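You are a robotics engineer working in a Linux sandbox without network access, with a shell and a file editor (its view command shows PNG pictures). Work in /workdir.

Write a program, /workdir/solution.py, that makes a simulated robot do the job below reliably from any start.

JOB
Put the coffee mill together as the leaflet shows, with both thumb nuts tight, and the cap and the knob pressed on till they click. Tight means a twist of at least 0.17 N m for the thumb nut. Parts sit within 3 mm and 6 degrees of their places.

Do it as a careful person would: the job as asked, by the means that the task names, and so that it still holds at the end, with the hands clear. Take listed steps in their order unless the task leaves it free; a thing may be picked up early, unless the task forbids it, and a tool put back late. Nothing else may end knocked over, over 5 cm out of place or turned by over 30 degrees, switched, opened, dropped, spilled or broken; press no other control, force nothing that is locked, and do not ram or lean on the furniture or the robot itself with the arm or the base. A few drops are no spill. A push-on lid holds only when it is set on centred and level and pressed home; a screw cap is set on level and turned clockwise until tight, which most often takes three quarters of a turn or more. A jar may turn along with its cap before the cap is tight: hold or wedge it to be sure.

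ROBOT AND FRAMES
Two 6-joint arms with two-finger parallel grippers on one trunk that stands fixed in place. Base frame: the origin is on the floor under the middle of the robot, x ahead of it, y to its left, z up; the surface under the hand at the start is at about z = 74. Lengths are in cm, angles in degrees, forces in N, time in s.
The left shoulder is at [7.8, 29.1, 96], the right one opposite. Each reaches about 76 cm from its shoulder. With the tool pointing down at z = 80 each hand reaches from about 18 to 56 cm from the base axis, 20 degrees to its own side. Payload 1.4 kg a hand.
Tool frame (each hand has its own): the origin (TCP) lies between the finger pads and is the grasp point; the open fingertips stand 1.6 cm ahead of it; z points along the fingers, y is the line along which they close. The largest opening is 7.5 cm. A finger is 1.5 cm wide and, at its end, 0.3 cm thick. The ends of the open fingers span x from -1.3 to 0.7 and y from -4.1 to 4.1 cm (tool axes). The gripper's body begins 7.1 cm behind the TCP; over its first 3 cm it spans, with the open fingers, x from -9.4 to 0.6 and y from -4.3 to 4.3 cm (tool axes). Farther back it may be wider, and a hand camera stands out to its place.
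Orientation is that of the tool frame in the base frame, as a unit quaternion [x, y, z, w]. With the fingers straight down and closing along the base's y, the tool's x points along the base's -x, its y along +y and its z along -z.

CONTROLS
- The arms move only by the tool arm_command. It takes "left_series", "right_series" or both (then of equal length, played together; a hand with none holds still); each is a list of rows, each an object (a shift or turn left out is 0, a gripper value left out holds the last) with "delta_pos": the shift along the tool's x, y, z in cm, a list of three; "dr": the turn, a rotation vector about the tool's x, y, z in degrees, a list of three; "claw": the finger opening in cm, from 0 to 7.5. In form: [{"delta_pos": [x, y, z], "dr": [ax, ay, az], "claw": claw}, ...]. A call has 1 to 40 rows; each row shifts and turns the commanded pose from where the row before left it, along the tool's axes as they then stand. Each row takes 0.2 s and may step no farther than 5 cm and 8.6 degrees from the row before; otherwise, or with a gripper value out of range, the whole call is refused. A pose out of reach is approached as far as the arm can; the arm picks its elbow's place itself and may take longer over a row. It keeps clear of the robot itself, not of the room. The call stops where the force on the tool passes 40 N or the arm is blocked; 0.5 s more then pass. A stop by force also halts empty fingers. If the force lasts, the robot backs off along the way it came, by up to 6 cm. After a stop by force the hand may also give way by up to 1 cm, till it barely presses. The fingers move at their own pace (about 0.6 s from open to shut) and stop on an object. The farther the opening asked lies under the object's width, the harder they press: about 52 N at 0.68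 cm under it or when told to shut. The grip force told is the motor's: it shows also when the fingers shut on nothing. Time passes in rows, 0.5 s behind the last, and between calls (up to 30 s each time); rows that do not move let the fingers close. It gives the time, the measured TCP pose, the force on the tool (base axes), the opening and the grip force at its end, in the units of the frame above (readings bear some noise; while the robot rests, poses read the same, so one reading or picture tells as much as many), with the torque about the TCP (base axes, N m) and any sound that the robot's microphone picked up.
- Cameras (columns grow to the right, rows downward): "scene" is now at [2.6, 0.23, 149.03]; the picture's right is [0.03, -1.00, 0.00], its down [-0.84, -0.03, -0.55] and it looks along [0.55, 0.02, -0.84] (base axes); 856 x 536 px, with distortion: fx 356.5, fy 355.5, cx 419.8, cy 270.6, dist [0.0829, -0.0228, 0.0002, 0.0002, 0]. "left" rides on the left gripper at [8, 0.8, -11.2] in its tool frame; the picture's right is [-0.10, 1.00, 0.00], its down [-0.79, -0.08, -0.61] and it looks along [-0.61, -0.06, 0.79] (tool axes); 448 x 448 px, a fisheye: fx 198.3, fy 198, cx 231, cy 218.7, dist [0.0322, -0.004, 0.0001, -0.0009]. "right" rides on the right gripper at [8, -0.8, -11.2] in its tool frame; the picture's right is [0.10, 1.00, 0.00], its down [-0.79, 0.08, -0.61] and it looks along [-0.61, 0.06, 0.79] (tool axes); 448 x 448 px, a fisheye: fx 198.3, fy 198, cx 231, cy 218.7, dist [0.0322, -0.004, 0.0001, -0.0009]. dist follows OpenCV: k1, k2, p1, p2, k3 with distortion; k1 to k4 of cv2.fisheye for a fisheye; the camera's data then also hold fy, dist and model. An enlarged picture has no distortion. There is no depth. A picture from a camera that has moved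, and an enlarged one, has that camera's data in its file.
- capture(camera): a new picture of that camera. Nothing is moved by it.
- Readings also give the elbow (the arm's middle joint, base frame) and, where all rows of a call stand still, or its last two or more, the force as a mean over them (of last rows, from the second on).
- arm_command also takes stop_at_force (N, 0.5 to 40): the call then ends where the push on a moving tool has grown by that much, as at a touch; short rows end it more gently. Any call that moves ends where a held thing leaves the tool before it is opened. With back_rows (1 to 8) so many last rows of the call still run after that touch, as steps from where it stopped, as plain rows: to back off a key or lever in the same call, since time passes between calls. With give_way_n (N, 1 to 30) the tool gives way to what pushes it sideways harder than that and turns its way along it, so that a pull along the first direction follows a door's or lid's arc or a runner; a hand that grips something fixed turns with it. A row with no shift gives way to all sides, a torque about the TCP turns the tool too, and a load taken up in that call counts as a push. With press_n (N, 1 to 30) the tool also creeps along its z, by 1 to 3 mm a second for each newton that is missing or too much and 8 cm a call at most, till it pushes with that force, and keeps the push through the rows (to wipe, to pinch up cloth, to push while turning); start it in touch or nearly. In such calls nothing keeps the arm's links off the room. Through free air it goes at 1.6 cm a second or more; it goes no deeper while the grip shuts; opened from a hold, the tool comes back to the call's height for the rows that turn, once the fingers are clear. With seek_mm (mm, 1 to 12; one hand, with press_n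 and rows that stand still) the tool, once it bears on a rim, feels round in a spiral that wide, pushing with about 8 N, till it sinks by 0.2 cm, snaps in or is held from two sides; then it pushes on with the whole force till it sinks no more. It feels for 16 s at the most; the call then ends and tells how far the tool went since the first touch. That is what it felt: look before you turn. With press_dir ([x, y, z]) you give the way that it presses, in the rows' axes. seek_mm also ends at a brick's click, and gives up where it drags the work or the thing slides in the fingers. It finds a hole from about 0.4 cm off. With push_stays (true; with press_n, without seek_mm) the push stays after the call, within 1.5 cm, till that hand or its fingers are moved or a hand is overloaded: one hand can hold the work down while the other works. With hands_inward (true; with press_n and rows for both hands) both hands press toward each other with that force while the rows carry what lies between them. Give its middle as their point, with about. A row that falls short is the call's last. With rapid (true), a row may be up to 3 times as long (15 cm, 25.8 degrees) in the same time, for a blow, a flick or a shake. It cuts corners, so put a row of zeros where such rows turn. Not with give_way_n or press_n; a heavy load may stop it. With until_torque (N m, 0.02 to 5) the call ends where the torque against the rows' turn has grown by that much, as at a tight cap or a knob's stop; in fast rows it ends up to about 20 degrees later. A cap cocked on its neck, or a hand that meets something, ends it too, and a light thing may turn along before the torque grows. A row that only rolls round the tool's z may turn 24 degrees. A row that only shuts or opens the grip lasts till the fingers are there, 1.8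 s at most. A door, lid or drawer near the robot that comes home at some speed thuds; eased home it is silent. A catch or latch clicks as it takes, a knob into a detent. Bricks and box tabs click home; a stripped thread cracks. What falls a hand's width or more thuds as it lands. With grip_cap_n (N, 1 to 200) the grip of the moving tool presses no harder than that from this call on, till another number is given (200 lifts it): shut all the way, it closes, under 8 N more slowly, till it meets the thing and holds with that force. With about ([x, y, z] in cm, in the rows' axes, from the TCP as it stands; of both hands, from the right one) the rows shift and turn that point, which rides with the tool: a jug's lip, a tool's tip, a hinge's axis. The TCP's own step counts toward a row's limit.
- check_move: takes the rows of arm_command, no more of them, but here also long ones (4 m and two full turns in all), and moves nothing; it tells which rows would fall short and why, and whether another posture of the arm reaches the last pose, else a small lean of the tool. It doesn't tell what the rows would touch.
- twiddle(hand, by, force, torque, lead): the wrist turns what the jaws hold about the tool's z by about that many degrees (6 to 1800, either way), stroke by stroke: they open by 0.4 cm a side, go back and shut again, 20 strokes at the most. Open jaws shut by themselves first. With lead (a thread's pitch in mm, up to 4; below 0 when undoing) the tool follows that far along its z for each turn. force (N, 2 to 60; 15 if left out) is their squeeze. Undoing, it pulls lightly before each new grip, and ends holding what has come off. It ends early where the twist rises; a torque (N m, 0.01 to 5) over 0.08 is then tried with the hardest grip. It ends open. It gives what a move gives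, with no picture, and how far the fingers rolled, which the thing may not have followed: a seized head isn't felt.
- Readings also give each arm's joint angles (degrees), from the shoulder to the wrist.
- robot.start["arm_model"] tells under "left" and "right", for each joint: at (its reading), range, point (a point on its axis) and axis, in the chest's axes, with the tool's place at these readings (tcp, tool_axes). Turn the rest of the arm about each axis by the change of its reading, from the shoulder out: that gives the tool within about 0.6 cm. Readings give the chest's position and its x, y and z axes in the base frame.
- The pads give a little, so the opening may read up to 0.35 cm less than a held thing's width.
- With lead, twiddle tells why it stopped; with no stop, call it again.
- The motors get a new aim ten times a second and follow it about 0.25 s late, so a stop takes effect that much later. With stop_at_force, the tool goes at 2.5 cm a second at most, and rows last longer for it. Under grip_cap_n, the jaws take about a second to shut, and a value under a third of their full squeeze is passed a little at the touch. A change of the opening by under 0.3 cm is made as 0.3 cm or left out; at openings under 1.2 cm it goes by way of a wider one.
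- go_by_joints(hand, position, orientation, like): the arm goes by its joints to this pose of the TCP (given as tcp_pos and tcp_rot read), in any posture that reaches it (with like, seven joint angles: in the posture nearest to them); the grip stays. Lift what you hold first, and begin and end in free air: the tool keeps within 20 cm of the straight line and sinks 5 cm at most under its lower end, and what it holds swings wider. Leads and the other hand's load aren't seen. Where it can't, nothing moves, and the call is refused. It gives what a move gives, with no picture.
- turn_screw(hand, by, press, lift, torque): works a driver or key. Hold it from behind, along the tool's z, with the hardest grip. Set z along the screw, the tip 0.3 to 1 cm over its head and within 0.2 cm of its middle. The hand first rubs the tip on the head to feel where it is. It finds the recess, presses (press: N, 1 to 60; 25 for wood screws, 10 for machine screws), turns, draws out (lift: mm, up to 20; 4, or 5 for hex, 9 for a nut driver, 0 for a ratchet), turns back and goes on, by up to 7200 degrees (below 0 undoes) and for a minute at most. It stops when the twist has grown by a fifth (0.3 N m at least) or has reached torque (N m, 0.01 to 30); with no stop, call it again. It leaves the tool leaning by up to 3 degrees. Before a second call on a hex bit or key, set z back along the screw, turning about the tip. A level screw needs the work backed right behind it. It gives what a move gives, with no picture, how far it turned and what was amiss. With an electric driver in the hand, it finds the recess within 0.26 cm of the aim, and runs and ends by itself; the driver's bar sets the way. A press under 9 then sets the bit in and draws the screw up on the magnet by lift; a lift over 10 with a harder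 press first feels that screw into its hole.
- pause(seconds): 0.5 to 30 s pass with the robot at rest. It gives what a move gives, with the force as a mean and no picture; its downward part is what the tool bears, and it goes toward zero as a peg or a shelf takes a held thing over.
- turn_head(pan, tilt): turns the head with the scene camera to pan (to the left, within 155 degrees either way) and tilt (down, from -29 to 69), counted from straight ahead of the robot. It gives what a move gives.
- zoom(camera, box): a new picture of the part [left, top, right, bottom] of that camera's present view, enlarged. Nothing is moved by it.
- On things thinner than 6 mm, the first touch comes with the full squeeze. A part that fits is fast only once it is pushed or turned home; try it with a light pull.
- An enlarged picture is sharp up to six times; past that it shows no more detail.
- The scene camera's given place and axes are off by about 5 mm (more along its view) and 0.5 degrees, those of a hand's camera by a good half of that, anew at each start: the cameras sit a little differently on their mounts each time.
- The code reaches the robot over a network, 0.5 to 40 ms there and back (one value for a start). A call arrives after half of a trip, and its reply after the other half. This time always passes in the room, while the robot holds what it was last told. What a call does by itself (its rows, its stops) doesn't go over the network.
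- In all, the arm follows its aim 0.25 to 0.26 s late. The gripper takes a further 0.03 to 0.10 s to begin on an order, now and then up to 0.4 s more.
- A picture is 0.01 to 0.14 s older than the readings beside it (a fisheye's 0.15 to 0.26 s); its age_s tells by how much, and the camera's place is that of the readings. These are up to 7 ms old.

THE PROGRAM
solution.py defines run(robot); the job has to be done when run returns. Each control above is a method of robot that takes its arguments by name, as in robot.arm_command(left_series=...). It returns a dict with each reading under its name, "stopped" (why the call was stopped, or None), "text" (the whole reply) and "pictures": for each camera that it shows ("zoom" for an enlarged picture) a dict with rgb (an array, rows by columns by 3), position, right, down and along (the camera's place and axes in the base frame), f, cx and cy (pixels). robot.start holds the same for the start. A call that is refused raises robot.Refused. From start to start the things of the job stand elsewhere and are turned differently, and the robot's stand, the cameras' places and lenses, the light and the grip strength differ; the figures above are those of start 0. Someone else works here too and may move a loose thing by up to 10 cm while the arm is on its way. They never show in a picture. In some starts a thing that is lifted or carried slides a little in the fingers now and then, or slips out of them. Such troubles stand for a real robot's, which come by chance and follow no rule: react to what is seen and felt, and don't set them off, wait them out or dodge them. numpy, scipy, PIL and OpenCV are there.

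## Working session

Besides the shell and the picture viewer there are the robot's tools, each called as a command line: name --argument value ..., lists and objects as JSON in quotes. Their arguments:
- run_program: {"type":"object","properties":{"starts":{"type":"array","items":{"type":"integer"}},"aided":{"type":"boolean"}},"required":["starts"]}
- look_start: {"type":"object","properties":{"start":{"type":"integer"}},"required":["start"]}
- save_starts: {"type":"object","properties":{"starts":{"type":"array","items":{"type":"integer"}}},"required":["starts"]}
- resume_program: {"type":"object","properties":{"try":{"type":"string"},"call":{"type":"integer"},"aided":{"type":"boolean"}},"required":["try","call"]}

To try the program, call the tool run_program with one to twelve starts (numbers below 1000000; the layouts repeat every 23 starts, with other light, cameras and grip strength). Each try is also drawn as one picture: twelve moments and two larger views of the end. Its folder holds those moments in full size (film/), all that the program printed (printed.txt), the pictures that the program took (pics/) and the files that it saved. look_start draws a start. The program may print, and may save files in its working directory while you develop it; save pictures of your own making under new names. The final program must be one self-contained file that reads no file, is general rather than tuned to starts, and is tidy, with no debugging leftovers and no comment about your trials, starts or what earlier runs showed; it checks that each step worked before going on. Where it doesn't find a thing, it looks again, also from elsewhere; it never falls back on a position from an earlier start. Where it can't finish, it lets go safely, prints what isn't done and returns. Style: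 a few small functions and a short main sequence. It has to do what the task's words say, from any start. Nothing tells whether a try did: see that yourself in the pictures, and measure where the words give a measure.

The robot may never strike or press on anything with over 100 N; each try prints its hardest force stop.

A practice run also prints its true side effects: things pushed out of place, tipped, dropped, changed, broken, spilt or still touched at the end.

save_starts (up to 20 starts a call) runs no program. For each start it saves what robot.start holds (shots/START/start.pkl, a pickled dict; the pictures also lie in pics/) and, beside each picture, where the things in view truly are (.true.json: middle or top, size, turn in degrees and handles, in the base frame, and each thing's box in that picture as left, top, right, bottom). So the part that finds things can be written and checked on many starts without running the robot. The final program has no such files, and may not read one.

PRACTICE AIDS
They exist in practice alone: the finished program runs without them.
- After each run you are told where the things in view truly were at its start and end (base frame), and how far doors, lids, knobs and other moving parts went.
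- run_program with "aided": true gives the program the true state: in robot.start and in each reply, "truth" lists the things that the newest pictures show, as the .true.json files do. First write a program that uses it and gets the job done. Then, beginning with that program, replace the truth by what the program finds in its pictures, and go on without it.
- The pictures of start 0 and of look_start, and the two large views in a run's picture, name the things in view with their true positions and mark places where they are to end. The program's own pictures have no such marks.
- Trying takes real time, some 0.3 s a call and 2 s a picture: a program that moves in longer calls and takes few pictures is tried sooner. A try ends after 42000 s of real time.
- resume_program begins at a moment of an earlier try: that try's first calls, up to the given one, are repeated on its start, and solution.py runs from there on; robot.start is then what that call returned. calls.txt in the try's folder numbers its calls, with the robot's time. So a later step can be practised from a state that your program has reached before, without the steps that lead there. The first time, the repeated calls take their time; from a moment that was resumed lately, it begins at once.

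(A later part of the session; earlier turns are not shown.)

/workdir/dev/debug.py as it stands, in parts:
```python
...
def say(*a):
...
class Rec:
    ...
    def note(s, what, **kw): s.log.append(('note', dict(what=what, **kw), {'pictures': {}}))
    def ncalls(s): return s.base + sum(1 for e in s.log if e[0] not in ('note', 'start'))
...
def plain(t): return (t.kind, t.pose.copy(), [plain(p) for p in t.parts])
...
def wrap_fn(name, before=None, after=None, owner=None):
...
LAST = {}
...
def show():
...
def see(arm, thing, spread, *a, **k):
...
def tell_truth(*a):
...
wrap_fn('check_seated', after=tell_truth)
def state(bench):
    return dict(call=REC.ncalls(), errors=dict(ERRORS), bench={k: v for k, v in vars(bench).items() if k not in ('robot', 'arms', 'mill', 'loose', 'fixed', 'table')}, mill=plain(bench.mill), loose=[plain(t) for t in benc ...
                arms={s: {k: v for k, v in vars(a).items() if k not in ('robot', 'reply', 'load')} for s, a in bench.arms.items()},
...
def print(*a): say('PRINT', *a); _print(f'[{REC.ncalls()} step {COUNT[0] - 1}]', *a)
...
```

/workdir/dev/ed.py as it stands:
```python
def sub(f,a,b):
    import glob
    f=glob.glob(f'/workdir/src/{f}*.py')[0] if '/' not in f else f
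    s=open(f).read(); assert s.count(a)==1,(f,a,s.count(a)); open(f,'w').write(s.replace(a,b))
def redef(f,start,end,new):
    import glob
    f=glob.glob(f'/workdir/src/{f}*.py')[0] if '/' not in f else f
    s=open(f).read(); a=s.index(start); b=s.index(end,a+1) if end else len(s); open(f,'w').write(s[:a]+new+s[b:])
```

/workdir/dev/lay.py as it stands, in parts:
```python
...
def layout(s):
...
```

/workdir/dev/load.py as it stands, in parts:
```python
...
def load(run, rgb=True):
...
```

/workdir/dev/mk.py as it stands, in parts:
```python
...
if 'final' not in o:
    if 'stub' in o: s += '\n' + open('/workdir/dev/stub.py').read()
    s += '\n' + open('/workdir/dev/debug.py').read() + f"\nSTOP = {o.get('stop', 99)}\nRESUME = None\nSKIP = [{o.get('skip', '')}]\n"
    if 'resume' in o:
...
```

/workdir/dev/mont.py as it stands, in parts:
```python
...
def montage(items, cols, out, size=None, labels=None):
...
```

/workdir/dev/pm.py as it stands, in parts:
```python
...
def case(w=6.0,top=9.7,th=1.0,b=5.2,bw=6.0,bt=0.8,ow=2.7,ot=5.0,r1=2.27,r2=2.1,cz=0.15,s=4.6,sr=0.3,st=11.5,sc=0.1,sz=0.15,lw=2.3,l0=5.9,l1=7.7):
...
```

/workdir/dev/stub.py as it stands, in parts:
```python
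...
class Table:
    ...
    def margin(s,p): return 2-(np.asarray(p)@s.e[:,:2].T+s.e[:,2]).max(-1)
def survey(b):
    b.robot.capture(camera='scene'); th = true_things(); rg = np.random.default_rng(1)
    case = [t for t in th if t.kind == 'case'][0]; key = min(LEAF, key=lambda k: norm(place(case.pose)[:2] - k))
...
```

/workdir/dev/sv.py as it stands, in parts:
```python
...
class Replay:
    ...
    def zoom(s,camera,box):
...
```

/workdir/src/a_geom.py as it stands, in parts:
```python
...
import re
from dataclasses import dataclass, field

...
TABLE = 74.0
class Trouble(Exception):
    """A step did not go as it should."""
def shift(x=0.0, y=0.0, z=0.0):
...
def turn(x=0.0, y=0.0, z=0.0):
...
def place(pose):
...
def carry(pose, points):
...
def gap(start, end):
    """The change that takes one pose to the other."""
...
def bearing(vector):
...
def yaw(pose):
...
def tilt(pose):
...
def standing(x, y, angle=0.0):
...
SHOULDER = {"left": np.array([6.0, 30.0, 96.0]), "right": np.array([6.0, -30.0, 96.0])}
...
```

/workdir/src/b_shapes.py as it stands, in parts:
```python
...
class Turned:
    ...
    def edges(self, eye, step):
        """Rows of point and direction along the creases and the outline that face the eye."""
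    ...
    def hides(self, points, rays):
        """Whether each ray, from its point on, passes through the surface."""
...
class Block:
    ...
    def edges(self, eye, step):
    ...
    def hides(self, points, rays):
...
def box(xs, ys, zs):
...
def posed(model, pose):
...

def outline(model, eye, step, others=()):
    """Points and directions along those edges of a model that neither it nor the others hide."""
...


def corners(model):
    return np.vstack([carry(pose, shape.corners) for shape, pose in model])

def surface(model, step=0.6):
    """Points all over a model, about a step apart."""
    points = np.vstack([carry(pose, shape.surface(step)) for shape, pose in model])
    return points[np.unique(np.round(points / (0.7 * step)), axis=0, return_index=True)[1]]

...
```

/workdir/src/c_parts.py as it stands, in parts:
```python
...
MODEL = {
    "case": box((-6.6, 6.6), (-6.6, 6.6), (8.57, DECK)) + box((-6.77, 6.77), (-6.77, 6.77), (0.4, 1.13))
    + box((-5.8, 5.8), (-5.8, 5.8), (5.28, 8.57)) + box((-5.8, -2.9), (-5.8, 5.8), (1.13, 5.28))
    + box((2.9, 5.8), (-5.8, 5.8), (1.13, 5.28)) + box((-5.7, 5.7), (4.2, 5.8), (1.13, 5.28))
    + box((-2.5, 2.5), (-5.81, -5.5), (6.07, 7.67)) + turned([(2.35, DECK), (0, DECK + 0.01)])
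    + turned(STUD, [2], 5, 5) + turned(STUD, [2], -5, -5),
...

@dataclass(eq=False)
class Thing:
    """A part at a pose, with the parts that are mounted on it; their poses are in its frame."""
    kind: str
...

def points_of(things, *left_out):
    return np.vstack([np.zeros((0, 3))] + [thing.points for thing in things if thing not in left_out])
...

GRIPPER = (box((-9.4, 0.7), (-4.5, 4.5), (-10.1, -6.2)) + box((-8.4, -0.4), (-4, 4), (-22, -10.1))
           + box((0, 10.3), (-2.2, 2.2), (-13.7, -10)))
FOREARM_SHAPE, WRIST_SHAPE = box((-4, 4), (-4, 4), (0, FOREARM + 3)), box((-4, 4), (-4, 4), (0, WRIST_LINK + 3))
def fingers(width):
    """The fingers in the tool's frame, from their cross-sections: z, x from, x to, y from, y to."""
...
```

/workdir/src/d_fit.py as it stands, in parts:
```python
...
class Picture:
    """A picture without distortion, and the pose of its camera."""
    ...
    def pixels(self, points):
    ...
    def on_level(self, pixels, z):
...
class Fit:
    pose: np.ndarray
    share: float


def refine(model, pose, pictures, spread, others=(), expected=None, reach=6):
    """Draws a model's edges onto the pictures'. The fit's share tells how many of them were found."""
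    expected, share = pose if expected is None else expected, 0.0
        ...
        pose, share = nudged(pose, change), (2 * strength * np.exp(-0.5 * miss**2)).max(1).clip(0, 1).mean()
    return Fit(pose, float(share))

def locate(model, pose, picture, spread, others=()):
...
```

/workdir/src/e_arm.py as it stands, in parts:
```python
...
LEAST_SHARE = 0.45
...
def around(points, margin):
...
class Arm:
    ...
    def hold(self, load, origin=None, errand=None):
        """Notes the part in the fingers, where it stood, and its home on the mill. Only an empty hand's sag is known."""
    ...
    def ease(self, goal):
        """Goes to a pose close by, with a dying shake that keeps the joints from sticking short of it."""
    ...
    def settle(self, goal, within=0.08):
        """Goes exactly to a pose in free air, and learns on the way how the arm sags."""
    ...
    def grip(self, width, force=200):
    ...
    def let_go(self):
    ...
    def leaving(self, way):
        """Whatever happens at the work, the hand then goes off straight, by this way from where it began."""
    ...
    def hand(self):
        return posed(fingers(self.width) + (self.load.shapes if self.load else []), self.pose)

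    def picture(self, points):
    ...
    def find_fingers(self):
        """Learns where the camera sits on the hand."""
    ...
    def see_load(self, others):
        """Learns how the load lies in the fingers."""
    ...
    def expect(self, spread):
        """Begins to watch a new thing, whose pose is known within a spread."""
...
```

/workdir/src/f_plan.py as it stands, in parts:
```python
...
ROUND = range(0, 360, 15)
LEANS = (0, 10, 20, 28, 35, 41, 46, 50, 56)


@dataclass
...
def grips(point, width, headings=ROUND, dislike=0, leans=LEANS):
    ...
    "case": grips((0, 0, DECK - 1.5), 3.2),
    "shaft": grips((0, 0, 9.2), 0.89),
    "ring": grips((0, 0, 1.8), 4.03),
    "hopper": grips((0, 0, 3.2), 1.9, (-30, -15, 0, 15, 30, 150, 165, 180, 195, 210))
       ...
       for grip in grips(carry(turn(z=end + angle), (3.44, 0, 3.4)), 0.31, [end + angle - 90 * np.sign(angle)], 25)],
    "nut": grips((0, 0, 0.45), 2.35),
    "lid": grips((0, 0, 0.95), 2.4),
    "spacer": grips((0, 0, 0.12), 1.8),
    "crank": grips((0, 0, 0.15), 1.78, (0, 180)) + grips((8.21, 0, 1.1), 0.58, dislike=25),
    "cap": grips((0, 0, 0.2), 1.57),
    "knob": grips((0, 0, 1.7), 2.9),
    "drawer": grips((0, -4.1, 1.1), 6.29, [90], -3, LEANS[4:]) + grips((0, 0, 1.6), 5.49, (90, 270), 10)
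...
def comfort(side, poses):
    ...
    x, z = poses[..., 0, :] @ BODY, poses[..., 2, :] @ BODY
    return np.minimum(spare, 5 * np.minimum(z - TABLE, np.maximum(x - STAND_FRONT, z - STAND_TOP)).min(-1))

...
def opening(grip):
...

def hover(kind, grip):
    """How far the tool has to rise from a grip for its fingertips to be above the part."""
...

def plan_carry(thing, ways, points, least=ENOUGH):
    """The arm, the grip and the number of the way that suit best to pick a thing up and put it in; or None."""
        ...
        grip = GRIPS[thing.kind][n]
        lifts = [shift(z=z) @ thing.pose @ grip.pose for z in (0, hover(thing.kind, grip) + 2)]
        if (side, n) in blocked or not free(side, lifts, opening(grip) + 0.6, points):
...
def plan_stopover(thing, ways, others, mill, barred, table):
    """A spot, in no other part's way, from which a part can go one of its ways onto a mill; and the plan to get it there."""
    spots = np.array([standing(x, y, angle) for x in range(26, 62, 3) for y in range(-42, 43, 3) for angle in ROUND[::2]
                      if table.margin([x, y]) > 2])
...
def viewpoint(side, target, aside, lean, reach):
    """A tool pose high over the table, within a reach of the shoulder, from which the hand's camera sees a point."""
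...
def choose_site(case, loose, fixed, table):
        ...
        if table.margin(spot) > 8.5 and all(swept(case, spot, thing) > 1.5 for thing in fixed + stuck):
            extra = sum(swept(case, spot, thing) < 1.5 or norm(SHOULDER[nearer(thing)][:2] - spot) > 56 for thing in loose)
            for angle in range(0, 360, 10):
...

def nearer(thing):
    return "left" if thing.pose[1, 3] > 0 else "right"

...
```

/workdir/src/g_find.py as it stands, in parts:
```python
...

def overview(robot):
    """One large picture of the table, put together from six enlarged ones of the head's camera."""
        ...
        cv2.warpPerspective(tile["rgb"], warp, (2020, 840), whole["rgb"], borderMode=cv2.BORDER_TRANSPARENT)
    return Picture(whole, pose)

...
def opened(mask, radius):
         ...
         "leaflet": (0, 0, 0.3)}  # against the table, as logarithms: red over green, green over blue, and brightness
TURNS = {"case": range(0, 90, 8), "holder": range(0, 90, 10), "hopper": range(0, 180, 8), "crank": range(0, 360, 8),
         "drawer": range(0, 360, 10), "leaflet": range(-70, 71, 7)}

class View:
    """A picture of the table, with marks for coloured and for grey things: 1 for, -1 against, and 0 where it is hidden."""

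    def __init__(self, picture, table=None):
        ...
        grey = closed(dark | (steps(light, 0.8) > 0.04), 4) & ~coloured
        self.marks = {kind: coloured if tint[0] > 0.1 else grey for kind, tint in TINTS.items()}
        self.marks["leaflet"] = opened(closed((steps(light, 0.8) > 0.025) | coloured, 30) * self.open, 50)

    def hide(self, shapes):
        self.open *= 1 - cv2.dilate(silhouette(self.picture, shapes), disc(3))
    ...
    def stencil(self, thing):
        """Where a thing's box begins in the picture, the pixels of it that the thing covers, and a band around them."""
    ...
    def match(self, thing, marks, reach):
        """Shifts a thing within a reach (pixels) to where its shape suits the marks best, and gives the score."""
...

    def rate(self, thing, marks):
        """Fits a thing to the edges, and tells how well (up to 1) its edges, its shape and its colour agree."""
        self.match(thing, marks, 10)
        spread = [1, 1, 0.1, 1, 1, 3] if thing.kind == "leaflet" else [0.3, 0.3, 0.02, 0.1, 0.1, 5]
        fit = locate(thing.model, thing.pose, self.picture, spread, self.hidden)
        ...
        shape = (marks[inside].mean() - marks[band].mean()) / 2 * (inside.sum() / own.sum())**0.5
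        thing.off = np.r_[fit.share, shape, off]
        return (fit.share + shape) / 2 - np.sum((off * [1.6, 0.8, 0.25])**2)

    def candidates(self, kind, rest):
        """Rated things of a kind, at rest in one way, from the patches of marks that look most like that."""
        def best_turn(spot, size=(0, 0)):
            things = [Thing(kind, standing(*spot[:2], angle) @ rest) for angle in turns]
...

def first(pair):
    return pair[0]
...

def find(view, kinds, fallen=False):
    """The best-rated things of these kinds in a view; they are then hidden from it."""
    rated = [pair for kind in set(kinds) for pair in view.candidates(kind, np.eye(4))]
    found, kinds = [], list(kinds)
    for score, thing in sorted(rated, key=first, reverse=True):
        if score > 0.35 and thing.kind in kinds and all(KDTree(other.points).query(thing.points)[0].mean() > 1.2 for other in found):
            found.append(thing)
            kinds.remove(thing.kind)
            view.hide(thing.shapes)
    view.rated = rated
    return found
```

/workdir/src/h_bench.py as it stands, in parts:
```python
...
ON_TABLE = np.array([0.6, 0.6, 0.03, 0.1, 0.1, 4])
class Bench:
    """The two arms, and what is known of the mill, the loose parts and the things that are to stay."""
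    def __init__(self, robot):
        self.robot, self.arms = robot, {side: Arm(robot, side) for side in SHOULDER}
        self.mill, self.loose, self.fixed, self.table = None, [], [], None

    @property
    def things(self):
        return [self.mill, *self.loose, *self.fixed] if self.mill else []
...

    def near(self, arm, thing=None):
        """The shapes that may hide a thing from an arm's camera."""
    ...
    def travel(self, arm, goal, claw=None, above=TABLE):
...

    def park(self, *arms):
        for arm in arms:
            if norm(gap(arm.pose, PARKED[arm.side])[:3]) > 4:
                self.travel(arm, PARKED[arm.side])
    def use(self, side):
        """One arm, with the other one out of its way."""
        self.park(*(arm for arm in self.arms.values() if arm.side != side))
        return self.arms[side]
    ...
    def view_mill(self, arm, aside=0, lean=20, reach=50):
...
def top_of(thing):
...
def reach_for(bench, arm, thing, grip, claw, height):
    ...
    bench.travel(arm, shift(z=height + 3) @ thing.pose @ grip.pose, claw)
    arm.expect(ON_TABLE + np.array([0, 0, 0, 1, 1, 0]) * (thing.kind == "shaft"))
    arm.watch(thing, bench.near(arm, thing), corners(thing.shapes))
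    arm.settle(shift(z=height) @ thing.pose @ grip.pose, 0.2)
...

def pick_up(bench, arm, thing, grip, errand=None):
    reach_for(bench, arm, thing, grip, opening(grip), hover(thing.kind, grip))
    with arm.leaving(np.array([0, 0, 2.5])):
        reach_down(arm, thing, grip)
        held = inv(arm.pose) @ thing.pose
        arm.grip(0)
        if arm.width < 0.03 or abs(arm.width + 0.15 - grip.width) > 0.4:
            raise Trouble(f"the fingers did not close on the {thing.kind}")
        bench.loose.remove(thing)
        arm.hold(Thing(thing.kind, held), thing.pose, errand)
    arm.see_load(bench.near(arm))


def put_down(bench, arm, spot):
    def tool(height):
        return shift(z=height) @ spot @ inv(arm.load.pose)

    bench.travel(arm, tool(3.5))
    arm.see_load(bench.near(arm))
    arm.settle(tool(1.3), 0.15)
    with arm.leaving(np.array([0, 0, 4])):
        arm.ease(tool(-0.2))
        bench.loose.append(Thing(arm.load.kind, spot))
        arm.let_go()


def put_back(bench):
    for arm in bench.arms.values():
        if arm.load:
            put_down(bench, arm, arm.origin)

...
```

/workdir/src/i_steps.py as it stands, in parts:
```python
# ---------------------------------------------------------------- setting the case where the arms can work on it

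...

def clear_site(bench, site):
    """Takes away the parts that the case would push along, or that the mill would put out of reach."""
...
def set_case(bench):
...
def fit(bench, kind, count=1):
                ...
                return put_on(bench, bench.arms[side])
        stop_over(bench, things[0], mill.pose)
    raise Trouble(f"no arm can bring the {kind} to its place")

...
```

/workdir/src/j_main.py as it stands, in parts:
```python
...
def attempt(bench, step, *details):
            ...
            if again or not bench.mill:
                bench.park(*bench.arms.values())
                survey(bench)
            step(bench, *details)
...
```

```bash
cd /workdir/dev && python - <<'E'
from ed import *
redef('g_','        def best_turn','def first','''        def good_turns(spot, size=(0, 0)):
            things = [Thing(kind, standing(*spot[:2], angle) @ rest) for angle in turns]
            reach = np.maximum(size, max(self.stencil(things[0])[1].shape)) // 2
            scored = sorted(((self.match(thing, marks, reach), thing) for thing in things), key=first)
            return [pair for pair in scored if pair[0] > scored[-1][0] - 0.2]

        marks, found = self.marks(kind), []
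        own = corners(posed(MODEL[kind], rest))
        middle, turns = (own.min(0) + own.max(0)) / 2, ROUND if tilt(rest) else TURNS.get(kind, [0])
        rest = shift(*-middle[:2]) @ rest
        for left, top, width, height, area in cv2.connectedComponentsWithStats(opened(marks > 0, 2))[2][1:]:
            spot = self.picture.on_level([left + width / 2, top + height / 2], TABLE + middle[2])
            if area > 0.15 * self.stencil(Thing(kind, standing(*spot[:2]) @ rest))[1].sum():
                found.append(good_turns(spot, [width, height])[-1])
        things = [thing for _, rough in sorted(found, key=first)[-4:] for _, thing in good_turns(place(rough.pose @ inv(rest)))]
        return [(self.rate(thing), thing) for thing in things]


''')
sub('g_','''    def rate(self, thing, marks):''','''    def rate(self, thing):''')
sub('g_','''        self.match(thing, marks, 10)
''','''        marks = self.marks(thing.kind)
        self.match(thing, marks, 10)
''')
sub('g_','self.marks = {kind','self.masks = {kind')
sub('g_','self.marks["leaflet"]','self.masks["leaflet"]')
sub('g_','''    def hide(self''','''    def marks(self, kind):
        """For each pixel: 1 if it may show such a thing, -1 if not, and 0 if it is hidden or off the table."""
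        return np.where(self.masks[kind], self.open, -self.open)

    def hide(self''')
sub('g_','''"""A picture of the table, with marks for coloured and for grey things: 1 for, -1 against, and 0 where it is hidden."""''','''"""A picture of the table, with masks of the coloured things, the grey things and the print on it."""''')
sub('g_','"leaflet": range(-70, 71, 7)','"leaflet": range(-70, 71, 10)')
redef('g_','def find(',None,'''def find(view, kinds, fallen=False):
    """The best-rated things of these kinds in a view; they are then hidden from it."""
    rests = [(kind, np.eye(4)) for kind in set(kinds) - {"shaft"}] + [(kind, LYING[kind]) for kind in LYING if fallen and kind in kinds]
    found, kinds = [], list(kinds)
    view.rated = [pair for rest in rests for pair in view.candidates(*rest)]
    for score, thing in sorted(view.rated, key=first, reverse=True):
        if score > FOUND and thing.kind in kinds and all(KDTree(other.points).query(thing.points)[0].mean() > 1.2 for other in found):
            found.append(thing)
            kinds.remove(thing.kind)
            view.hide(thing.shapes)
    return found


def face_case(case, pictures):
    """Gives the case the quarter turn with which its studs and its opening suit the pictures best."""
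    def support(angle):
        fits = [locate(case.model, case.pose @ turn(z=angle), picture, [0.3, 0.3, 0.3, 0.5, 0.5, 2]) for picture in pictures]
        return sum(fit.count * (fit.share - 0.4) for fit in fits)

    case.pose = case.pose @ turn(z=max(ROUND[::6], key=support))


''')
sub('g_','TURNS = {','FOUND = 0.48  # the least rating\nTURNS = {')
sub('d_','''    share: float
''','''    share: float  # of the model's edge points that were found in the picture
    count: int = 0
''')
sub('d_',""" The fit's share tells how many of them were found.""","")
sub('d_','Fit(pose, float(share))','Fit(pose, float(share), len(offsets))')
sub('c_','''

@dataclass(eq=False)''','''LYING = {kind: shift(z=-carry(turn(y=angle), corners(MODEL[kind]))[:, 2].min()) @ turn(y=angle)
         for kind, angle in {"shaft": 96, "ring": 90, "nut": 90, "spacer": 90, "cap": 90, "knob": 71}.items()}


@dataclass(eq=False)''')
E
python t22.py 'range(1,13)' | grep -v '^\(case\|lid\|hopper\|nut\|ring\|holder\|knob\|cap\)'; cat > t21.py <<'E'
from lay import *
for n in range(1,13):
    _,pics=load(f'005_start{n}'); case=[t for t in layout(n) if t.kind=='case'][0]
    p=min((Picture(p) for p in pics[7:]),key=lambda p:norm(p.pixels(place(case.pose)+[0,0,5])-p.size/2)/p.f)
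    case.pose=locate(case.model,case.pose,p,[.8,.8,.1,.1,.1,1]).pose
    fits=[locate(case.model, case.pose @ turn(z=a), p, [0.3, 0.3, 0.3, 0.5, 0.5, 2]) for a in (0,90,180,270)]
    print(n,round(p.f),[round(f.count*(f.share-.4)) for f in fits],[round(f.count*(f.share-.5)) for f in fits])
E
python t21.py
```

```text
7 38.3 ['leaflet 3.6 1']
11 45.0 ['leaflet 2.6 1']
12 44.9 ['leaflet 2.7 1']
leaflet good  74  71  62  74  74  73  73  72  62  75  76  72  bad  36  41   0   0   0   0   0   0   0   0   0   0
drawer  good  91  87  81  88  82  89  86  91  88  84  86  85  bad  73  72  68  68  71  68  66  70  72  57  74  67
crank   good  87  88  70  83  84  83  87  83  78  88  82  88  bad  74  74  64  74  75  76  77  70  66  71  73  38
spacer  good  92  90  87  64  87  86  75  92  81  82  80  84  bad  46  47  44  50  51  45  45  43  48  49  50  52
1 2634 [689, 518, 689, 611] [561, 383, 561, 464]
2 2533 [801, 647, 867, 720] [639, 480, 686, 540]
3 2326 [676, 592, 640, 617] [520, 453, 497, 474]
4 2492 [762, 604, 743, 673] [608, 451, 596, 506]
5 2262 [749, 627, 689, 585] [560, 438, 520, 411]
6 2570 [728, 614, 663, 558] [563, 443, 511, 401]
7 2444 [743, 640, 723, 593] [590, 477, 577, 444]
8 2526 [798, 670, 787, 721] [638, 517, 612, 557]
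9 2441 [784, 657, 770, 717] [627, 506, 599, 552]
10 2514 [688, 558, 651, 558] [561, 439, 513, 439]
11 2287 [678, 585, 665, 571] [503, 396, 476, 402]
12 2526 [769, 669, 791, 619] [618, 500, 633, 464]
```

```bash
cd /workdir/dev && python - <<'E'
from ed import *
sub('g_','''        things = [thing for _, rough in sorted(found, key=first)[-4:] for _, thing in good_turns(place(rough.pose @ inv(rest)))]
''','''        things = [thing for _, rough in leading(found, 0.6)[:4] for _, thing in good_turns(place(rough.pose @ inv(rest)))]
''')
sub('g_','''            scored = sorted(((self.match(thing, marks, reach), thing) for thing in things), key=first)
            return [pair for pair in scored if pair[0] > scored[-1][0] - 0.2]
''','''            return leading([(self.match(thing, marks, reach), thing) for thing in things], 0.2)
''')
sub('g_','[width, height])[-1])','[width, height])[0])')
redef('g_','def first','def cut','''def leading(scored, within):
    """Those pairs of a score and a thing that come within so much of the best, the best first."""
    scored = sorted(scored, key=lambda pair: -pair[0])
    return [pair for pair in scored if pair[0] > scored[0][0] - within]


''')
sub('g_','sorted(view.rated, key=first, reverse=True)','leading(view.rated, 1)')
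sub('/workdir/dev/t22.py','key=first','key=lambda p:p[0]')
E
python t22.py '3,4,11' | grep -v '^\(case\|lid\|hopper\|nut\|ring\|holder\|knob\|cap\)'; cat > t21.py <<'E'
from lay import *
ims=[]
for run in '024*','026*','029*':
    log,pics=load(run,False); k=0; tot=0
    for i,e in enumerate(log):
        if e[0]=='note' and e[1]['thing'][0]=='case' and k<6:
            k+=1; p=[p for p in pics if p['at']<i][-1]; p['rgb']=np.array(Image.open(p['file']).convert('RGB')); p=Picture(p,e[1]['cam'])
            fits=[locate(MODEL['case'], e[1]['fit'] @ turn(z=a), p, [0.3, 0.3, 0.3, 0.5, 0.5, 2]) for a in (0,90,180,270)]
            s=np.array([round(f.count*(f.share-.4)) for f in fits]); tot+=s; ims.append(p.rgb[::-1,::-1])
            print(s-s[0],end=' ')
    print(run,tot-tot[0])
montage(ims,6,'/workdir/tmp/m.png',(220,220))
E
python t21.py
```

```text
11 23.9 ['leaflet 2.6 1']
leaflet good  62  74  76  bad   0   0   0
drawer  good  81  88  86  bad  68  68  74
crank   good  70  83  82  bad  64  74  73
spacer  good  87  64  80  bad  44  50  50
[  0 -82  16 -39] [   0 -119   26  -75] [   0 -100    0  -56] [  0 -75 -14 -36] [  0 -79 -16 -50] [  0 -53 -23 -53] 024* [   0 -508  -11 -309]
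[   0 -117  -20  -67] [  0 -79 -14 -79] [  0 -95  12 -61] [  0 -84   0 -52] [  0 -88   9 -41] [   0 -115  -58  -81] 026* [   0 -578  -71 -381]
[  0 -35 -42 -68] [  0 -73 -53 -73] [   0  -73  -36 -114] [   0  -64   16 -109] [  0 -50   0 -81] [   0  -74    9 -102] 029* [   0 -369 -106 -547]
```

View /workdir/tmp/m.png

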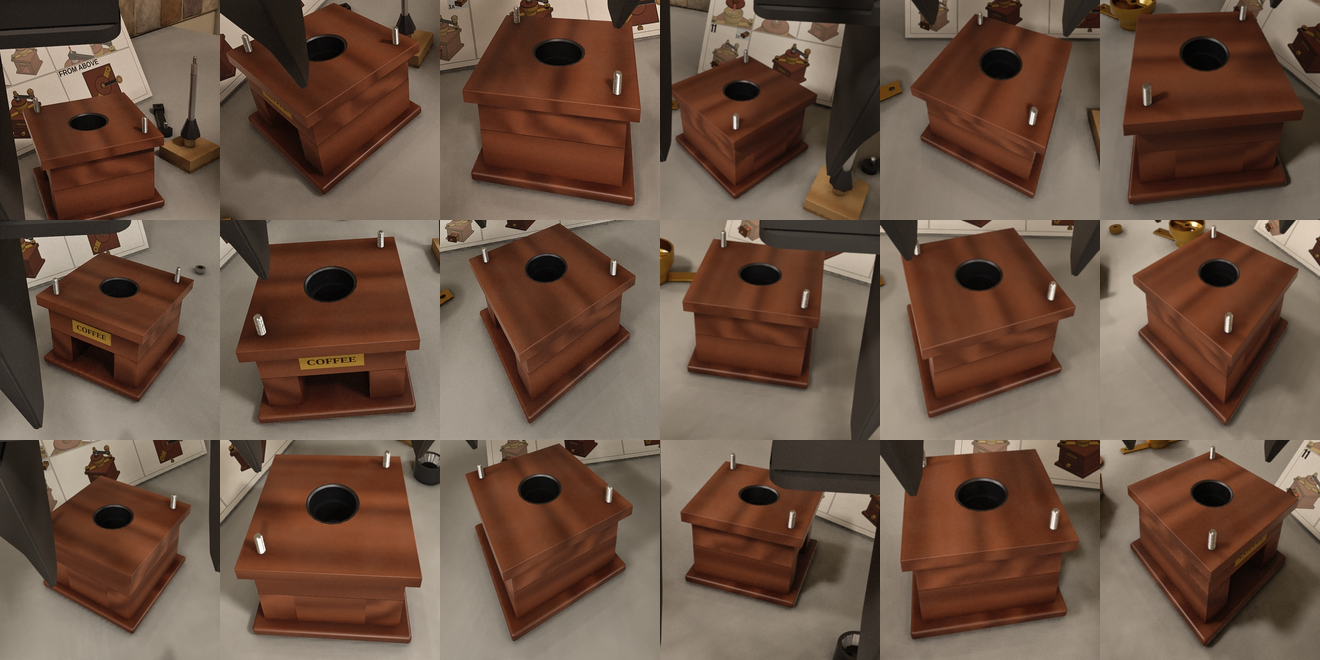

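```bash
cd /workdir/dev && python - <<'E'
from ed import *
redef('b_','def outline','def corners','''def in_sight(points, eye, shapes):
    """The numbers of the points that no shape hides from the eye."""
    numbers = np.arange(len(points))
    for shape, pose in shapes:
        rays = (eye - points[numbers]) / norm(eye - points[numbers], axis=1)[:, None]
        numbers = numbers[~shape.hides(carry(inv(pose), points[numbers] + 0.05 * rays), rays @ pose[:3, :3])]
    return numbers


def outline(model, eye, step, others=()):
    """Points and directions along those edges of a model that neither it nor the others hide."""
    rows = [(shape.edges(carry(inv(pose), eye), step), pose) for shape, pose in model]
    points = np.vstack([carry(pose, row[:, :3]) for row, pose in rows])
    directions = np.vstack([row[:, 3:] @ pose[:3, :3].T for row, pose in rows])
    seen = in_sight(points, eye, [*model, *others])
    return points[seen], directions[seen] / norm(directions[seen], axis=1)[:, None]


''')
sub('b_','''


def surface(model''','''

def surface(model''')
redef('g_','def face_case',None,'''def face_case(case, pictures):
    """Gives the case the quarter turn with which its edges and its yellow name plate suit the pictures best."""
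    def support(angle, picture):
        fit = locate(case.model, case.pose @ turn(z=angle), picture, [0.5, 0.5, 0.5, 0.5, 0.5, 2])
        points = carry(fit.pose, [(x, -5.82, z) for x in np.linspace(-2, 2, 9) for z in (6.4, 5.6)])
        pixels = picture.pixels(points).astype(int)
        if len(in_sight(points, place(picture.pose), posed(case.model, fit.pose))) < len(points) or (pixels % picture.size != pixels).any():
            return fit.count * (fit.share - 0.4)
        plate, wood = np.median((np.log(picture.smooth[pixels[:, 1], pixels[:, 0]] + 5) @ [-1, 2, -1]).reshape(-1, 2), axis=0)
        print(angle, round(plate - wood, 2), end='; ')
        return fit.count * (fit.share - 0.4 + np.clip(plate - wood - 0.2, -0.15, 0.15) / 3)

    case.pose = case.pose @ turn(z=max(ROUND[::6], key=lambda angle: sum(support(angle, picture) for picture in pictures)))


''')
E
cat > t21.py <<'E'
from lay import *
for n in range(1,13):
    _,pics=load(f'005_start{n}'); case=[t for t in layout(n) if t.kind=='case'][0]
    p=min((Picture(p) for p in pics[7:]),key=lambda p:norm(p.pixels(place(case.pose)+[0,0,5])-p.size/2)/p.f)
    a=case.pose=locate(case.model,case.pose,p,[.8,.8,.1,.1,.1,1]).pose
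    face_case(case,[p]); print('->',n,round(yaw(inv(a)@case.pose)))
for run in '024*','026*','029*':
    log,pics=load(run,False); ps=[]
    for i,e in enumerate(log):
        if e[0]=='note' and e[1]['thing'][0]=='case' and len(ps)<6:
            p=[p for p in pics if p['at']<i][-1]; p['rgb']=np.array(Image.open(p['file']).convert('RGB')); ps.append(Picture(p,inv(e[1]['fit'])@e[1]['cam']))
    case=Thing('case',np.eye(4)); face_case(case,ps); print('->',round(yaw(case.pose)))
E
python t21.py | sed 's/\(\.[0-9][0-9]\)[0-9]*/\1/g'
```

```text
90 0.01; -> 1 0
90 -0.0; -> 2 180
180 0.01; -> 3 0
90 0.03; -> 4 0
270 -0.01; -> 5 0
270 -0.01; -> 6 0
270 -0.02; -> 7 0
0 0.76; -> 8 0
0 0.74; -> 9 0
0 0.75; -> 10 0
0 0.7; -> 11 0
270 -0.08; -> 12 180
0 0.66; 90 0.01; 90 0.02; 90 0.02; 90 0.02; 90 0.01; 180 -0.07; 180 -0.06; -> 0
0 0.77; 0 0.73; 90 -0.01; 90 0.02; 90 0.01; 90 0.03; 90 0.02; -> 0
0 0.71; 180 -0.02; 180 -0.03; 270 0.01; 270 -0.02; 270 -0.01; 270 -0.01; 270 -0.01; -> 0
```

```bash
cd /workdir/dev && cp -r ../src ../old/src_v3 && python - <<'E'
from ed import *
sub('g_','''        print(angle, round(plate - wood, 2), end='; ')
        return fit.count * (fit.share - 0.4 + np.clip(plate - wood - 0.2, -0.15, 0.15) / 3)''','''        return fit.count * (fit.share - 0.4 + np.clip(plate - wood - 0.35, -0.1, 0.3))''')
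sub('g_','def overview(robot):','def overview(robot, skew):')
sub('g_','return Picture(whole, pose)','return Picture(whole, skew @ pose)')
sub('g_','        thing.off = np.r_[fit.share, shape, off]\n','')
redef('g_','def find(','def face_case','''def alike(thing, other):
    change = gap(thing.pose, other.pose)
    return thing.kind == other.kind and norm(change[:3]) < 1.2 and norm(change[3:]) < 45


def find(view, kinds, fallen=False, known=(), doubted=()):
    """The best-rated things of these kinds in a view, which then hides them. Known things stay unless better ones show."""
    rests = [(kind, np.eye(4)) for kind in sorted(set(kinds) - {"shaft"})]
    rests += [(kind, LYING[kind]) for kind in LYING if fallen and kind in kinds]
    rated = [(score - 0.03 * lying(thing) - 0.12 * sum(alike(thing, other) for other in doubted), thing)
             for rest in rests for score, thing in view.candidates(*rest)]
    found, kinds = [], list(kinds)
    for score, thing in leading(rated + [(FOUND + 0.12, thing) for thing in known], 1):
        if score > FOUND and thing.kind in kinds and all(KDTree(other.points).query(thing.points)[0].mean() > 1.2 for other in found):
            found.append(thing)
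            kinds.remove(thing.kind)
            view.hide(thing.shapes)
    return found


''')
sub('c_','''def points_of(''','''def lying(thing):
    return tilt(thing.pose) > 45


def points_of(''')
sub('a_','from dataclasses','from collections import Counter\nfrom dataclasses')
# --- plan
sub('f_','''LEANS = (0, 10, 20, 28, 35, 41, 46, 50, 56)
''','''LEANS = (0, 10, 20, 28, 35, 41, 46, 50, 56)
FLAT = (64, 72, 80, 88)  # leans for a part that has fallen on its side
''')
for k,a in ('shaft','(0, 0, 9.2), 0.89'),('ring','(0, 0, 1.8), 4.03'),('nut','(0, 0, 0.45), 2.35'),('spacer','(0, 0, 0.12), 1.8'),('cap','(0, 0, 0.2), 1.57'),('knob','(0, 0, 1.7), 2.9'):
    sub('f_',f'"{k}": grips({a})',f'"{k}": grips({a}, leans=LEANS + FLAT)')
sub('f_','''    return np.minimum(spare, 5 *''','''    askew = (poses[..., 2, 3] < TABLE + 5) & (np.abs(poses[..., 2, 1]) > 0.15)
    return np.minimum(spare - 999 * askew, 5 *''')
redef('f_','def hover(','def plan_carry','''def hover(thing, grip):
    """How far the tool has to rise from a grip for its fingertips to be above the thing."""
    return thing.points[:, 2].max() - carry(thing.pose @ grip.pose, [(0.6, 0, 1.6), (-0.6, 0, 1.6)])[:, 2].min() + 0.5


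''')
sub('f_','hover(thing.kind, grip)','hover(thing, grip)')
sub('f_','''    spots = np.array([standing(x, y, angle) for x''','''    rest = LYING[thing.kind] if lying(thing) else np.eye(4)
    spots = np.array([standing(x, y, angle) @ rest for x''')
sub('f_','''def nearer(thing):
    return "left" if thing.pose[1, 3] > 0 else "right"''','''def nearer(point):
    return "left" if point[1] > 0 else "right"''')
sub('f_','nearer(thing)]','nearer(place(thing.pose))]')
# --- arm
sub('e_','''        return posed(fingers(self.width) + (self''','''        return posed(fingers(self.width) + PALM + (self''')
sub('c_','''
GRIPPER = (''','''PALM = box((-9.4, 0.6), (-4.3, 4.3), (-10.1, -6.2))
GRIPPER = (''')
# --- bench
sub('h_','''        self.mill, self.loose, self.fixed, self.table = None, [], [], None
''','''        self.mill, self.loose, self.fixed, self.table = None, [], [], None
        self.doubted = []  # things that a hand did not find where the head saw them
        self.skew = np.eye(4)  # takes what the head sees to where the arms find it
''')
sub('h_','''    def near(self''','''    def missing(self, kinds):
        known = [*self.things, *self.mill.parts, *(arm.load for arm in self.arms.values() if arm.load)]
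        return list((Counter(kinds) - Counter(thing.kind for thing in known)).elements())

    def near(self''')
sub('h_','''    def park(self, *arms):
        for arm in arms:
            if norm(''','''    def park(self, but=None):
        for arm in self.arms.values():
            if arm.side != but and norm(''')
sub('h_','self.park(*(arm for arm in self.arms.values() if arm.side != side))','self.park(but=side)')
sub('h_','''    arm.expect(ON_TABLE + np.array([0, 0, 0, 1, 1, 0]) * (thing.kind == "shaft"))
''','''    arm.expect(ON_TABLE + ([0, 0, 0, 0, 0, 8] if lying(thing) else [0, 0, 0, 1, 1, 0] if thing.kind == "shaft" else 0))
''')
redef('h_','def pick_up','def put_back','''def pick_up(bench, arm, thing, grip, errand=None):
    bench.doubted.append(thing)
    reach_for(bench, arm, thing, grip, opening(grip), hover(thing, grip))
    with arm.leaving(np.array([0, 0, 2.5])):
        reach_down(arm, thing, grip)
        held = inv(arm.pose) @ thing.pose
        arm.grip(0)
        if arm.width < 0.03 or abs(arm.width + 0.15 - grip.width) > 0.4:
            raise Trouble(f"the fingers did not close on the {thing.kind}")
        bench.loose.remove(thing)
        bench.doubted.clear()
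        arm.hold(Thing(thing.kind, held), thing.pose, errand)
    arm.see_load(bench.near(arm))


def put_down(bench, arm, spot):
    def tool(height):
        return shift(z=height) @ spot @ inv(arm.load.pose)

    bench.travel(arm, tool(3.5))
    with contextlib.suppress(Trouble):
        arm.see_load(bench.near(arm))
    arm.settle(tool(1.3), 0.15)
    with arm.leaving(np.array([0, 0, 4])):
        arm.ease(tool(-0.2))
        bench.loose.append(Thing(arm.load.kind, spot))
        arm.let_go()


''')
# --- steps
redef('i_','# ---------------------------------------------------------------- setting the case','def clear_site','''# ---------------------------------------------------------------- looking things over

LARGE = ["drawer", "hopper", "lid"]
SMALL = ["shaft", "crank", "ring", "knob", "nut", "nut", "cap", "spacer"]


def find_mill(bench, view):
    found = find(view, ["case"], known=[bench.mill] * bool(bench.mill))
    if not found:
        raise Trouble("the case is not in sight")
    case = found[0]
    if bench.mill:
        bench.mill.pose = case.pose @ turn(z=90 * round((yaw(bench.mill.pose) - yaw(case.pose)) / 90))
    else:
        face_case(case, [Picture(zoom(bench.robot, "scene", view.picture.pose, around(corners(case.shapes), 1.5)))])
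        bench.mill, bench.table = case, view.table
    view.hide(bench.mill.shapes)


def survey(bench):
    """Finds the things on the table with the head's camera."""
    bench.park()
    view, again = View(overview(bench.robot, bench.skew), bench.table), bool(bench.mill)
    find_mill(bench, view)
    known, bench.loose = [thing for thing in bench.things if thing not in bench.doubted], []
    bench.fixed = find(view, ["leaflet"], known=known) + find(view, ["holder"], known=known)
    for holder in bench.fixed:
        shaft = Thing("shaft", shift(z=1) @ holder.pose)
        if holder.kind == "holder" and bench.missing(["shaft"]):
            if locate(shaft.model, shaft.pose, view.picture, [0.1, 0.1, 0.1, 1.5, 1.5, 2], view.hidden).share > LEAST_SHARE:
                bench.loose.append(shaft)
                view.hide(shaft.shapes)
    for kinds in LARGE, SMALL:
        bench.loose += find(view, bench.missing(kinds), again, known, bench.doubted)


def look_around(bench, kinds):
    """Searches for missing parts with the hands' cameras, first where the head cannot see."""
    behind = place(bench.mill.pose)[:2] * (1 + 14 / norm(place(bench.mill.pose)[:2]))
    spots = [(x, y) for x in (22, 38, 54) for y in (-13, 13, -38, 38) if bench.table.margin([x, y]) > -8]
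    for side, spot in [*((side, behind) for side in SHOULDER), *((nearer(spot), spot) for spot in spots)]:
        if not bench.missing(kinds):
            return
        arm = bench.use(side)
        bench.travel(arm, viewpoint(side, np.r_[spot, TABLE + 12], 0, -15, 45), claw=7.5)
        view = View(arm.picture(carry(standing(*spot), [(15, 0, 0), (0, 15, 0), (-12, 0, 0), (0, -15, 0)])), bench.table)
        view.hide(arm.hand() + [shape for thing in bench.things for shape in thing.shapes])
        bench.loose += find(view, bench.missing(LARGE + SMALL), True, doubted=bench.doubted)
    if bench.missing(kinds):
        raise Trouble(f"the {bench.missing(kinds)[0]} is nowhere to be seen")


def learn_arms(bench):
    """Learns the errors of the arms and the head, and where the case has its opening, from three looks with each hand."""
    case, first, pictures = bench.mill, bench.mill.pose, []
    for side in SHOULDER:
        arm = bench.use(side)
        bench.travel(arm, viewpoint(side, top_of(case), 0, 10, 30), claw=7.5)
        arm.find_fingers()
        arm.expect(ON_TABLE)
        for view in (0, 10, 30), (-30, 20, 55), (30, 30, 55):
            bench.view_mill(arm, *view)
            pictures.append(arm.picture(around(corners(case.shapes), 1)))
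    face_case(case, pictures)
    skew = shift(*gap(first, case.pose)[:2])
    bench.skew = skew @ bench.skew
    for thing in bench.loose + bench.fixed:
        thing.pose = skew @ thing.pose


# ---------------------------------------------------------------- setting the case where the arms can work on it


''')
sub('i_','''    put_back(bench)
    case, site =''','''    put_back(bench)
    look_around(bench, LARGE + SMALL)
    case, site =''')
sub('i_','''    put_back(bench)
    base =''','''    put_back(bench)
    look_around(bench, [kind] * count)
    base =''')
sub('i_','''        stop_over(bench, things[0], mill.pose)
''','''        if kind == "shaft" and not lying(things[0]):
            set_case(bench)
        else:
            stop_over(bench, things[0], mill.pose)
''')
sub('j_','''                bench.park(*bench.arms.values())
''','')
sub('j_','''    bench.park(*bench.arms.values())
''','''    for last in put_back, Bench.park:
        with contextlib.suppress(Trouble):
            last(bench)
''')
sub('/workdir/dev/stub.py',"    b.robot.capture","    b.park(); b.robot.capture")
sub('/workdir/dev/debug.py',"'fixed', 'table')}","'fixed', 'table', 'doubted')}")
sub('/workdir/dev/debug.py',"def state(bench):","""wrap_fn('overview', after=lambda r, *a: LAST.update(overview=r))
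def surveyed(r, bench):
    if 'overview' not in LAST: return
    p = LAST['overview']; im = p.rgb.copy(); REC.note('overview', pose=p.pose, things=[plain(t) for t in bench.things], call=REC.ncalls()); cv2.imwrite(f'o{REC.ncalls():04d}.png', im[..., ::-1])
    for u in p.pixels(outline([s for t in bench.things for s in t.shapes], place(p.pose), .3)[0]): cv2.circle(im, tuple(u.astype(int)), 0, (0, 255, 0), -1)
    cv2.imwrite(f's{REC.ncalls():04d}.jpg', im[..., ::-1])
    say('SURVEY', *[f'{t.kind}({t.pose[0, 3]:.1f},{t.pose[1, 3]:.1f}' + (f' LYING {bearing(t.pose[:, 2]):.0f})' if lying(t) else f',{yaw(t.pose):.0f})' if t.kind in TURNS else ')') for t in bench.things], 'missing', bench.missing(LARGE + SMALL))
wrap_fn('survey', after=surveyed)
wrap_fn('learn_arms', after=lambda r, b: (say('skew', place(b.skew)), tell_truth()))
def state(bench):""")
E
cat fake.py; grep -n "STEP 16" -A40 ../runs/029*/log.txt | grep -v ease | cut -c1-130 | head -20
```

```text
# offline dry run of the whole program on a kinematic robot
from lay import *
import lay, collections
LEAF={0:(74,-2,19),1:(75.3,4.3,6),2:(75.5,1.6,7.5),3:(70.4,-15.7,-38),4:(68.9,-16.8,-1),5:(66,-26,-6),6:(71.3,-8.2,0),7:(70,4,8),8:(69.7,13.1,-5.6),9:(58.2,-34.9,-35),10:(70,20,3),11:(66,-1,5),12:(68,0,0)}
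START=pickle.load(open(glob.glob('/workdir/shots/*/start.pkl')[0],'rb'))
class Fake:
    class Refused(Exception): pass
    def __init__(s):
        s.start=START; s.t=0; s.calls=0; s.pics=0; s.P={}; s.w={}
        for side in SHOULDER:
            P=shift(*START[side+'_tcp_pos']); P[:3,:3]=Rotation.from_quat(START[side+'_tcp_rot']).as_matrix(); s.P[side]=P; s.w[side]=7.5
        s.strokes=0; s.notes=[]
    def go_by_joints(s,**kw): raise s.Refused
    def arm_command(s,**kw):
        side='left' if 'left_series' in kw else 'right'; s.calls+=1
        fr=sys._getframe(); names={}
        while fr: names[fr.f_code.co_name]=fr; fr=fr.f_back
        for r in kw[side+'_series']:
            assert norm(r.get('delta_pos',0))<=5 and norm(r.get('dr',0))<=8.6
            s.P[side]=s.P[side]@shift(*r.get('delta_pos',(0,0,0)))@turn(*r.get('dr',(0,0,0))); s.t+=.2
            q=joints(side,s.P[side])
            if min((q-LOWEST).min(),(HIGHEST-q).min())<-.5: s.notes.append(('limit',q.round().tolist(),list(names)[1:5]))
            if 'claw' in r:
                s.t+=.4; s.w[side]=r['claw']
                if r['claw']==0: s.w[side]=names['pick_up'].f_locals['grip'].width-.15 if 'pick_up' in names else 4.3 if 'press_knob' in names else 2.13
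        s.t+=.5; rep=dict(text='heard: snap',stopped=None)
        if 'screw_down' not in names: s.strokes=0
        else: s.strokes=(10.7-names['screw_down'].f_locals['nut'].pose[2,3])*3600
        for d in SHOULDER: rep.update({d+'_tcp_pos':place(s.P[d]),d+'_tcp_rot':Rotation.from_matrix(s.P[d][:3,:3]).as_quat(),d+'_grip_width':s.w[d],d+'_wrist_torque':[0,0,.4*(s.strokes>2200)]})
        return rep
def see(self,thing,*a): self.robot.pics+=1; return thing.pose
lay.STIFFNESS=STIFFNESS*1e3; Arm.see=see; Arm.find_fingers=lambda s:None
def jitter(th,seed):
    rg=np.random.default_rng(seed); tab=Hull([t for t in th if t.kind!='leaflet'])
    for t in th:
        if t.kind in('leaflet','shaft'): continue
        oth=KDTree(points_of([o for o in th if o.kind!='shaft'],t)[:,:2]); r=3 if t.kind=='case' else 5 if t.kind=='holder' else 9
        for _ in range(60):
            P=standing(*(place(t.pose)[:2]+rg.normal(0,r,2)),rg.uniform(0,360)); pts=carry(P,SURFACE[t.kind])[:,:2]
            if tab.margin(pts).min()>0 and oth.query(pts)[0].min()>3.5: t.pose=P; break
    [t for t in th if t.kind=='shaft'][0].pose=shift(z=1)@[t for t in th if t.kind=='holder'][0].pose
def dry(s,seed=0,verbose=True):
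    th=layout(s)+[Thing('leaflet',standing(*LEAF[s]))]; tab=Hull(th[:-1],s not in (3,9)); R=Fake(); log=[]
    if seed: jitter(th,seed*100+s)
    def survey(b):
        b.mill=[t for t in th if t.kind=='case'][0]; b.fixed=[t for t in th if t.kind in('holder','leaflet')]; b.loose=[t for t in th if t.kind in SEATS]; b.table=tab; R.b=b
    lay.survey=survey; pu,pd,ps=pick_up,put_down,plan_slide
    def pu2(b,a,t,g,*x): log.append(a.side[0].upper()+t.kind+('*' if g.dislike>=25 else '')); pu(b,a,t,g,*x)
    def pd2(b,a,sp): log[-1]+='>'; pd(b,a,sp)
    def ps2(*a): r=ps(*a); log.append(r[0][0].upper()+'slide'); return r
    lay.pick_up,lay.put_down,lay.plan_slide=pu2,pd2,ps2; t=time.time()
    lay.print=lambda *a: log.append('!!'+' '.join(map(str,a))[:70])
    run(R); m=R.b.mill.pose
    lay.pick_up,lay.put_down,lay.plan_slide=pu,pd,ps
    print(s,seed,place(m)[:2].round(),round(yaw(m)),' '.join(log),f'| sim {R.t:.0f} calls {R.calls} pics {R.pics} cpu {time.time()-t:.0f}',R.notes[:1],flush=True)
    return R
if __name__=='__main__':
    for seed in eval(sys.argv[2]):
        for s in eval(sys.argv[1]): dry(s,seed)
233:[275 700s] STEP 16 the drawer
234-[275 700s] pick right drawer [ 41.00 -27.00  74.00] lean 35 w 6.29 q [-13.00  22.00 134.00   7.00 -34.00 -70.00]
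235-[278 716s]   watch r drawer 0.78 [ 0.13 -0.28  0.10  0.06  0.26  0.01] [0.4, 0.6, -0.2, 4.0, 1.2, 1.8, 1.5, -0.2, -0.3, -0.1, 
237-[280 720s]   watch r drawer 0.72 [ 0.01  0.07  0.04  0.21  0.23 -0.12] [0.4, 0.4, -0.1, 4.1, 1.3, 1.8, 1.5, -0.1, -0.4, -0.1, 
239-[282 726s]     grip (0,) 6.31
240-[285 728s]   see_load r drawer 0.59 [ 0.07  0.01 -0.03  0.31 -0.22 -0.03] 
241-[287 737s]   watch r case 0.74 [ 0.55  0.39  0.50  0.20 -0.96 -1.03] [0.4, 0.4, -0.1, 4.1, 1.3, 1.8, 1.5, -0.1, -0.4, -0.1, -0
242-[290 741s]   watch r case 0.41 [-0.47 -0.18 -0.19 -0.49  0.47 -0.70] [0.5, 0.8, -0.0, 3.9, 1.3, 1.8, 1.5, -0.3, -0.3, -0.2, -0
243-[290 741s] PRINT Trouble: the case is not where it should be
244-[296 772s]   watch r case 0.81 [ 0.17  0.11  0.01 -0.23  0.17  0.36] [0.5, 0.8, -0.0, 3.9, 1.3, 1.8, 1.5, -0.3, -0.3, -0.2, -0
245-[299 776s]   watch r case 0.32 [-0.36 -0.08 -0.11  0.47  0.71 -0.36] [0.5, 0.8, -0.1, 3.9, 1.3, 1.8, 1.5, -0.3, -0.3, -0.2, -0
246-[299 776s] PRINT Trouble: the case is not where it should be
247-[299 776s] put down [ 41.16 -27.21  74.04] -30
248-[301 786s]   see_load r drawer 0.61 [-0.11 -0.10 -0.14 -1.77  1.12  0.38] 
252-[309 811s] pick right drawer [ 41.40 -27.00  74.00] lean 35 w 6.29 q [-12.00  22.00 134.00   6.00 -34.00 -68.00]
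253-[311 819s]   watch r drawer 0.79 [-0.05 -0.23 -0.05  0.18  0.56  0.67] [0.5, 0.8, -0.1, 3.9, 1.3, 1.8, 1.5, -0.3, -0.3, -0.2, 
255-[313 823s]   watch r drawer 0.72 [ 0.00  0.02 -0.03  0.07  0.13 -0.04] [0.5, 0.7, -0.1, 3.9, 1.3, 1.8, 1.5, -0.3, -0.3, -0.2, 
257-[315 829s]     grip (0,) 6.31
258-[318 832s]   see_load r drawer 0.57 [-0.01  0.06 -0.02  0.37  0.07 -0.85] 
259-[320 840s]   watch r case 0.79 [ 0.34  0.10  0.02 -0.17 -0.24  0.41] [0.5, 0.7, -0.1, 3.8, 1.3, 1.8, 1.5, -0.3, -0.3, -0.2, -0
```

```bash
cd /workdir && python dev/mont.py tmp/m.png 4 380 380 runs/029*/v0285.jpg runs/029*/v0287.jpg runs/029*/v0290.jpg runs/029*/v0299.jpg
```

```text
(no output)
```

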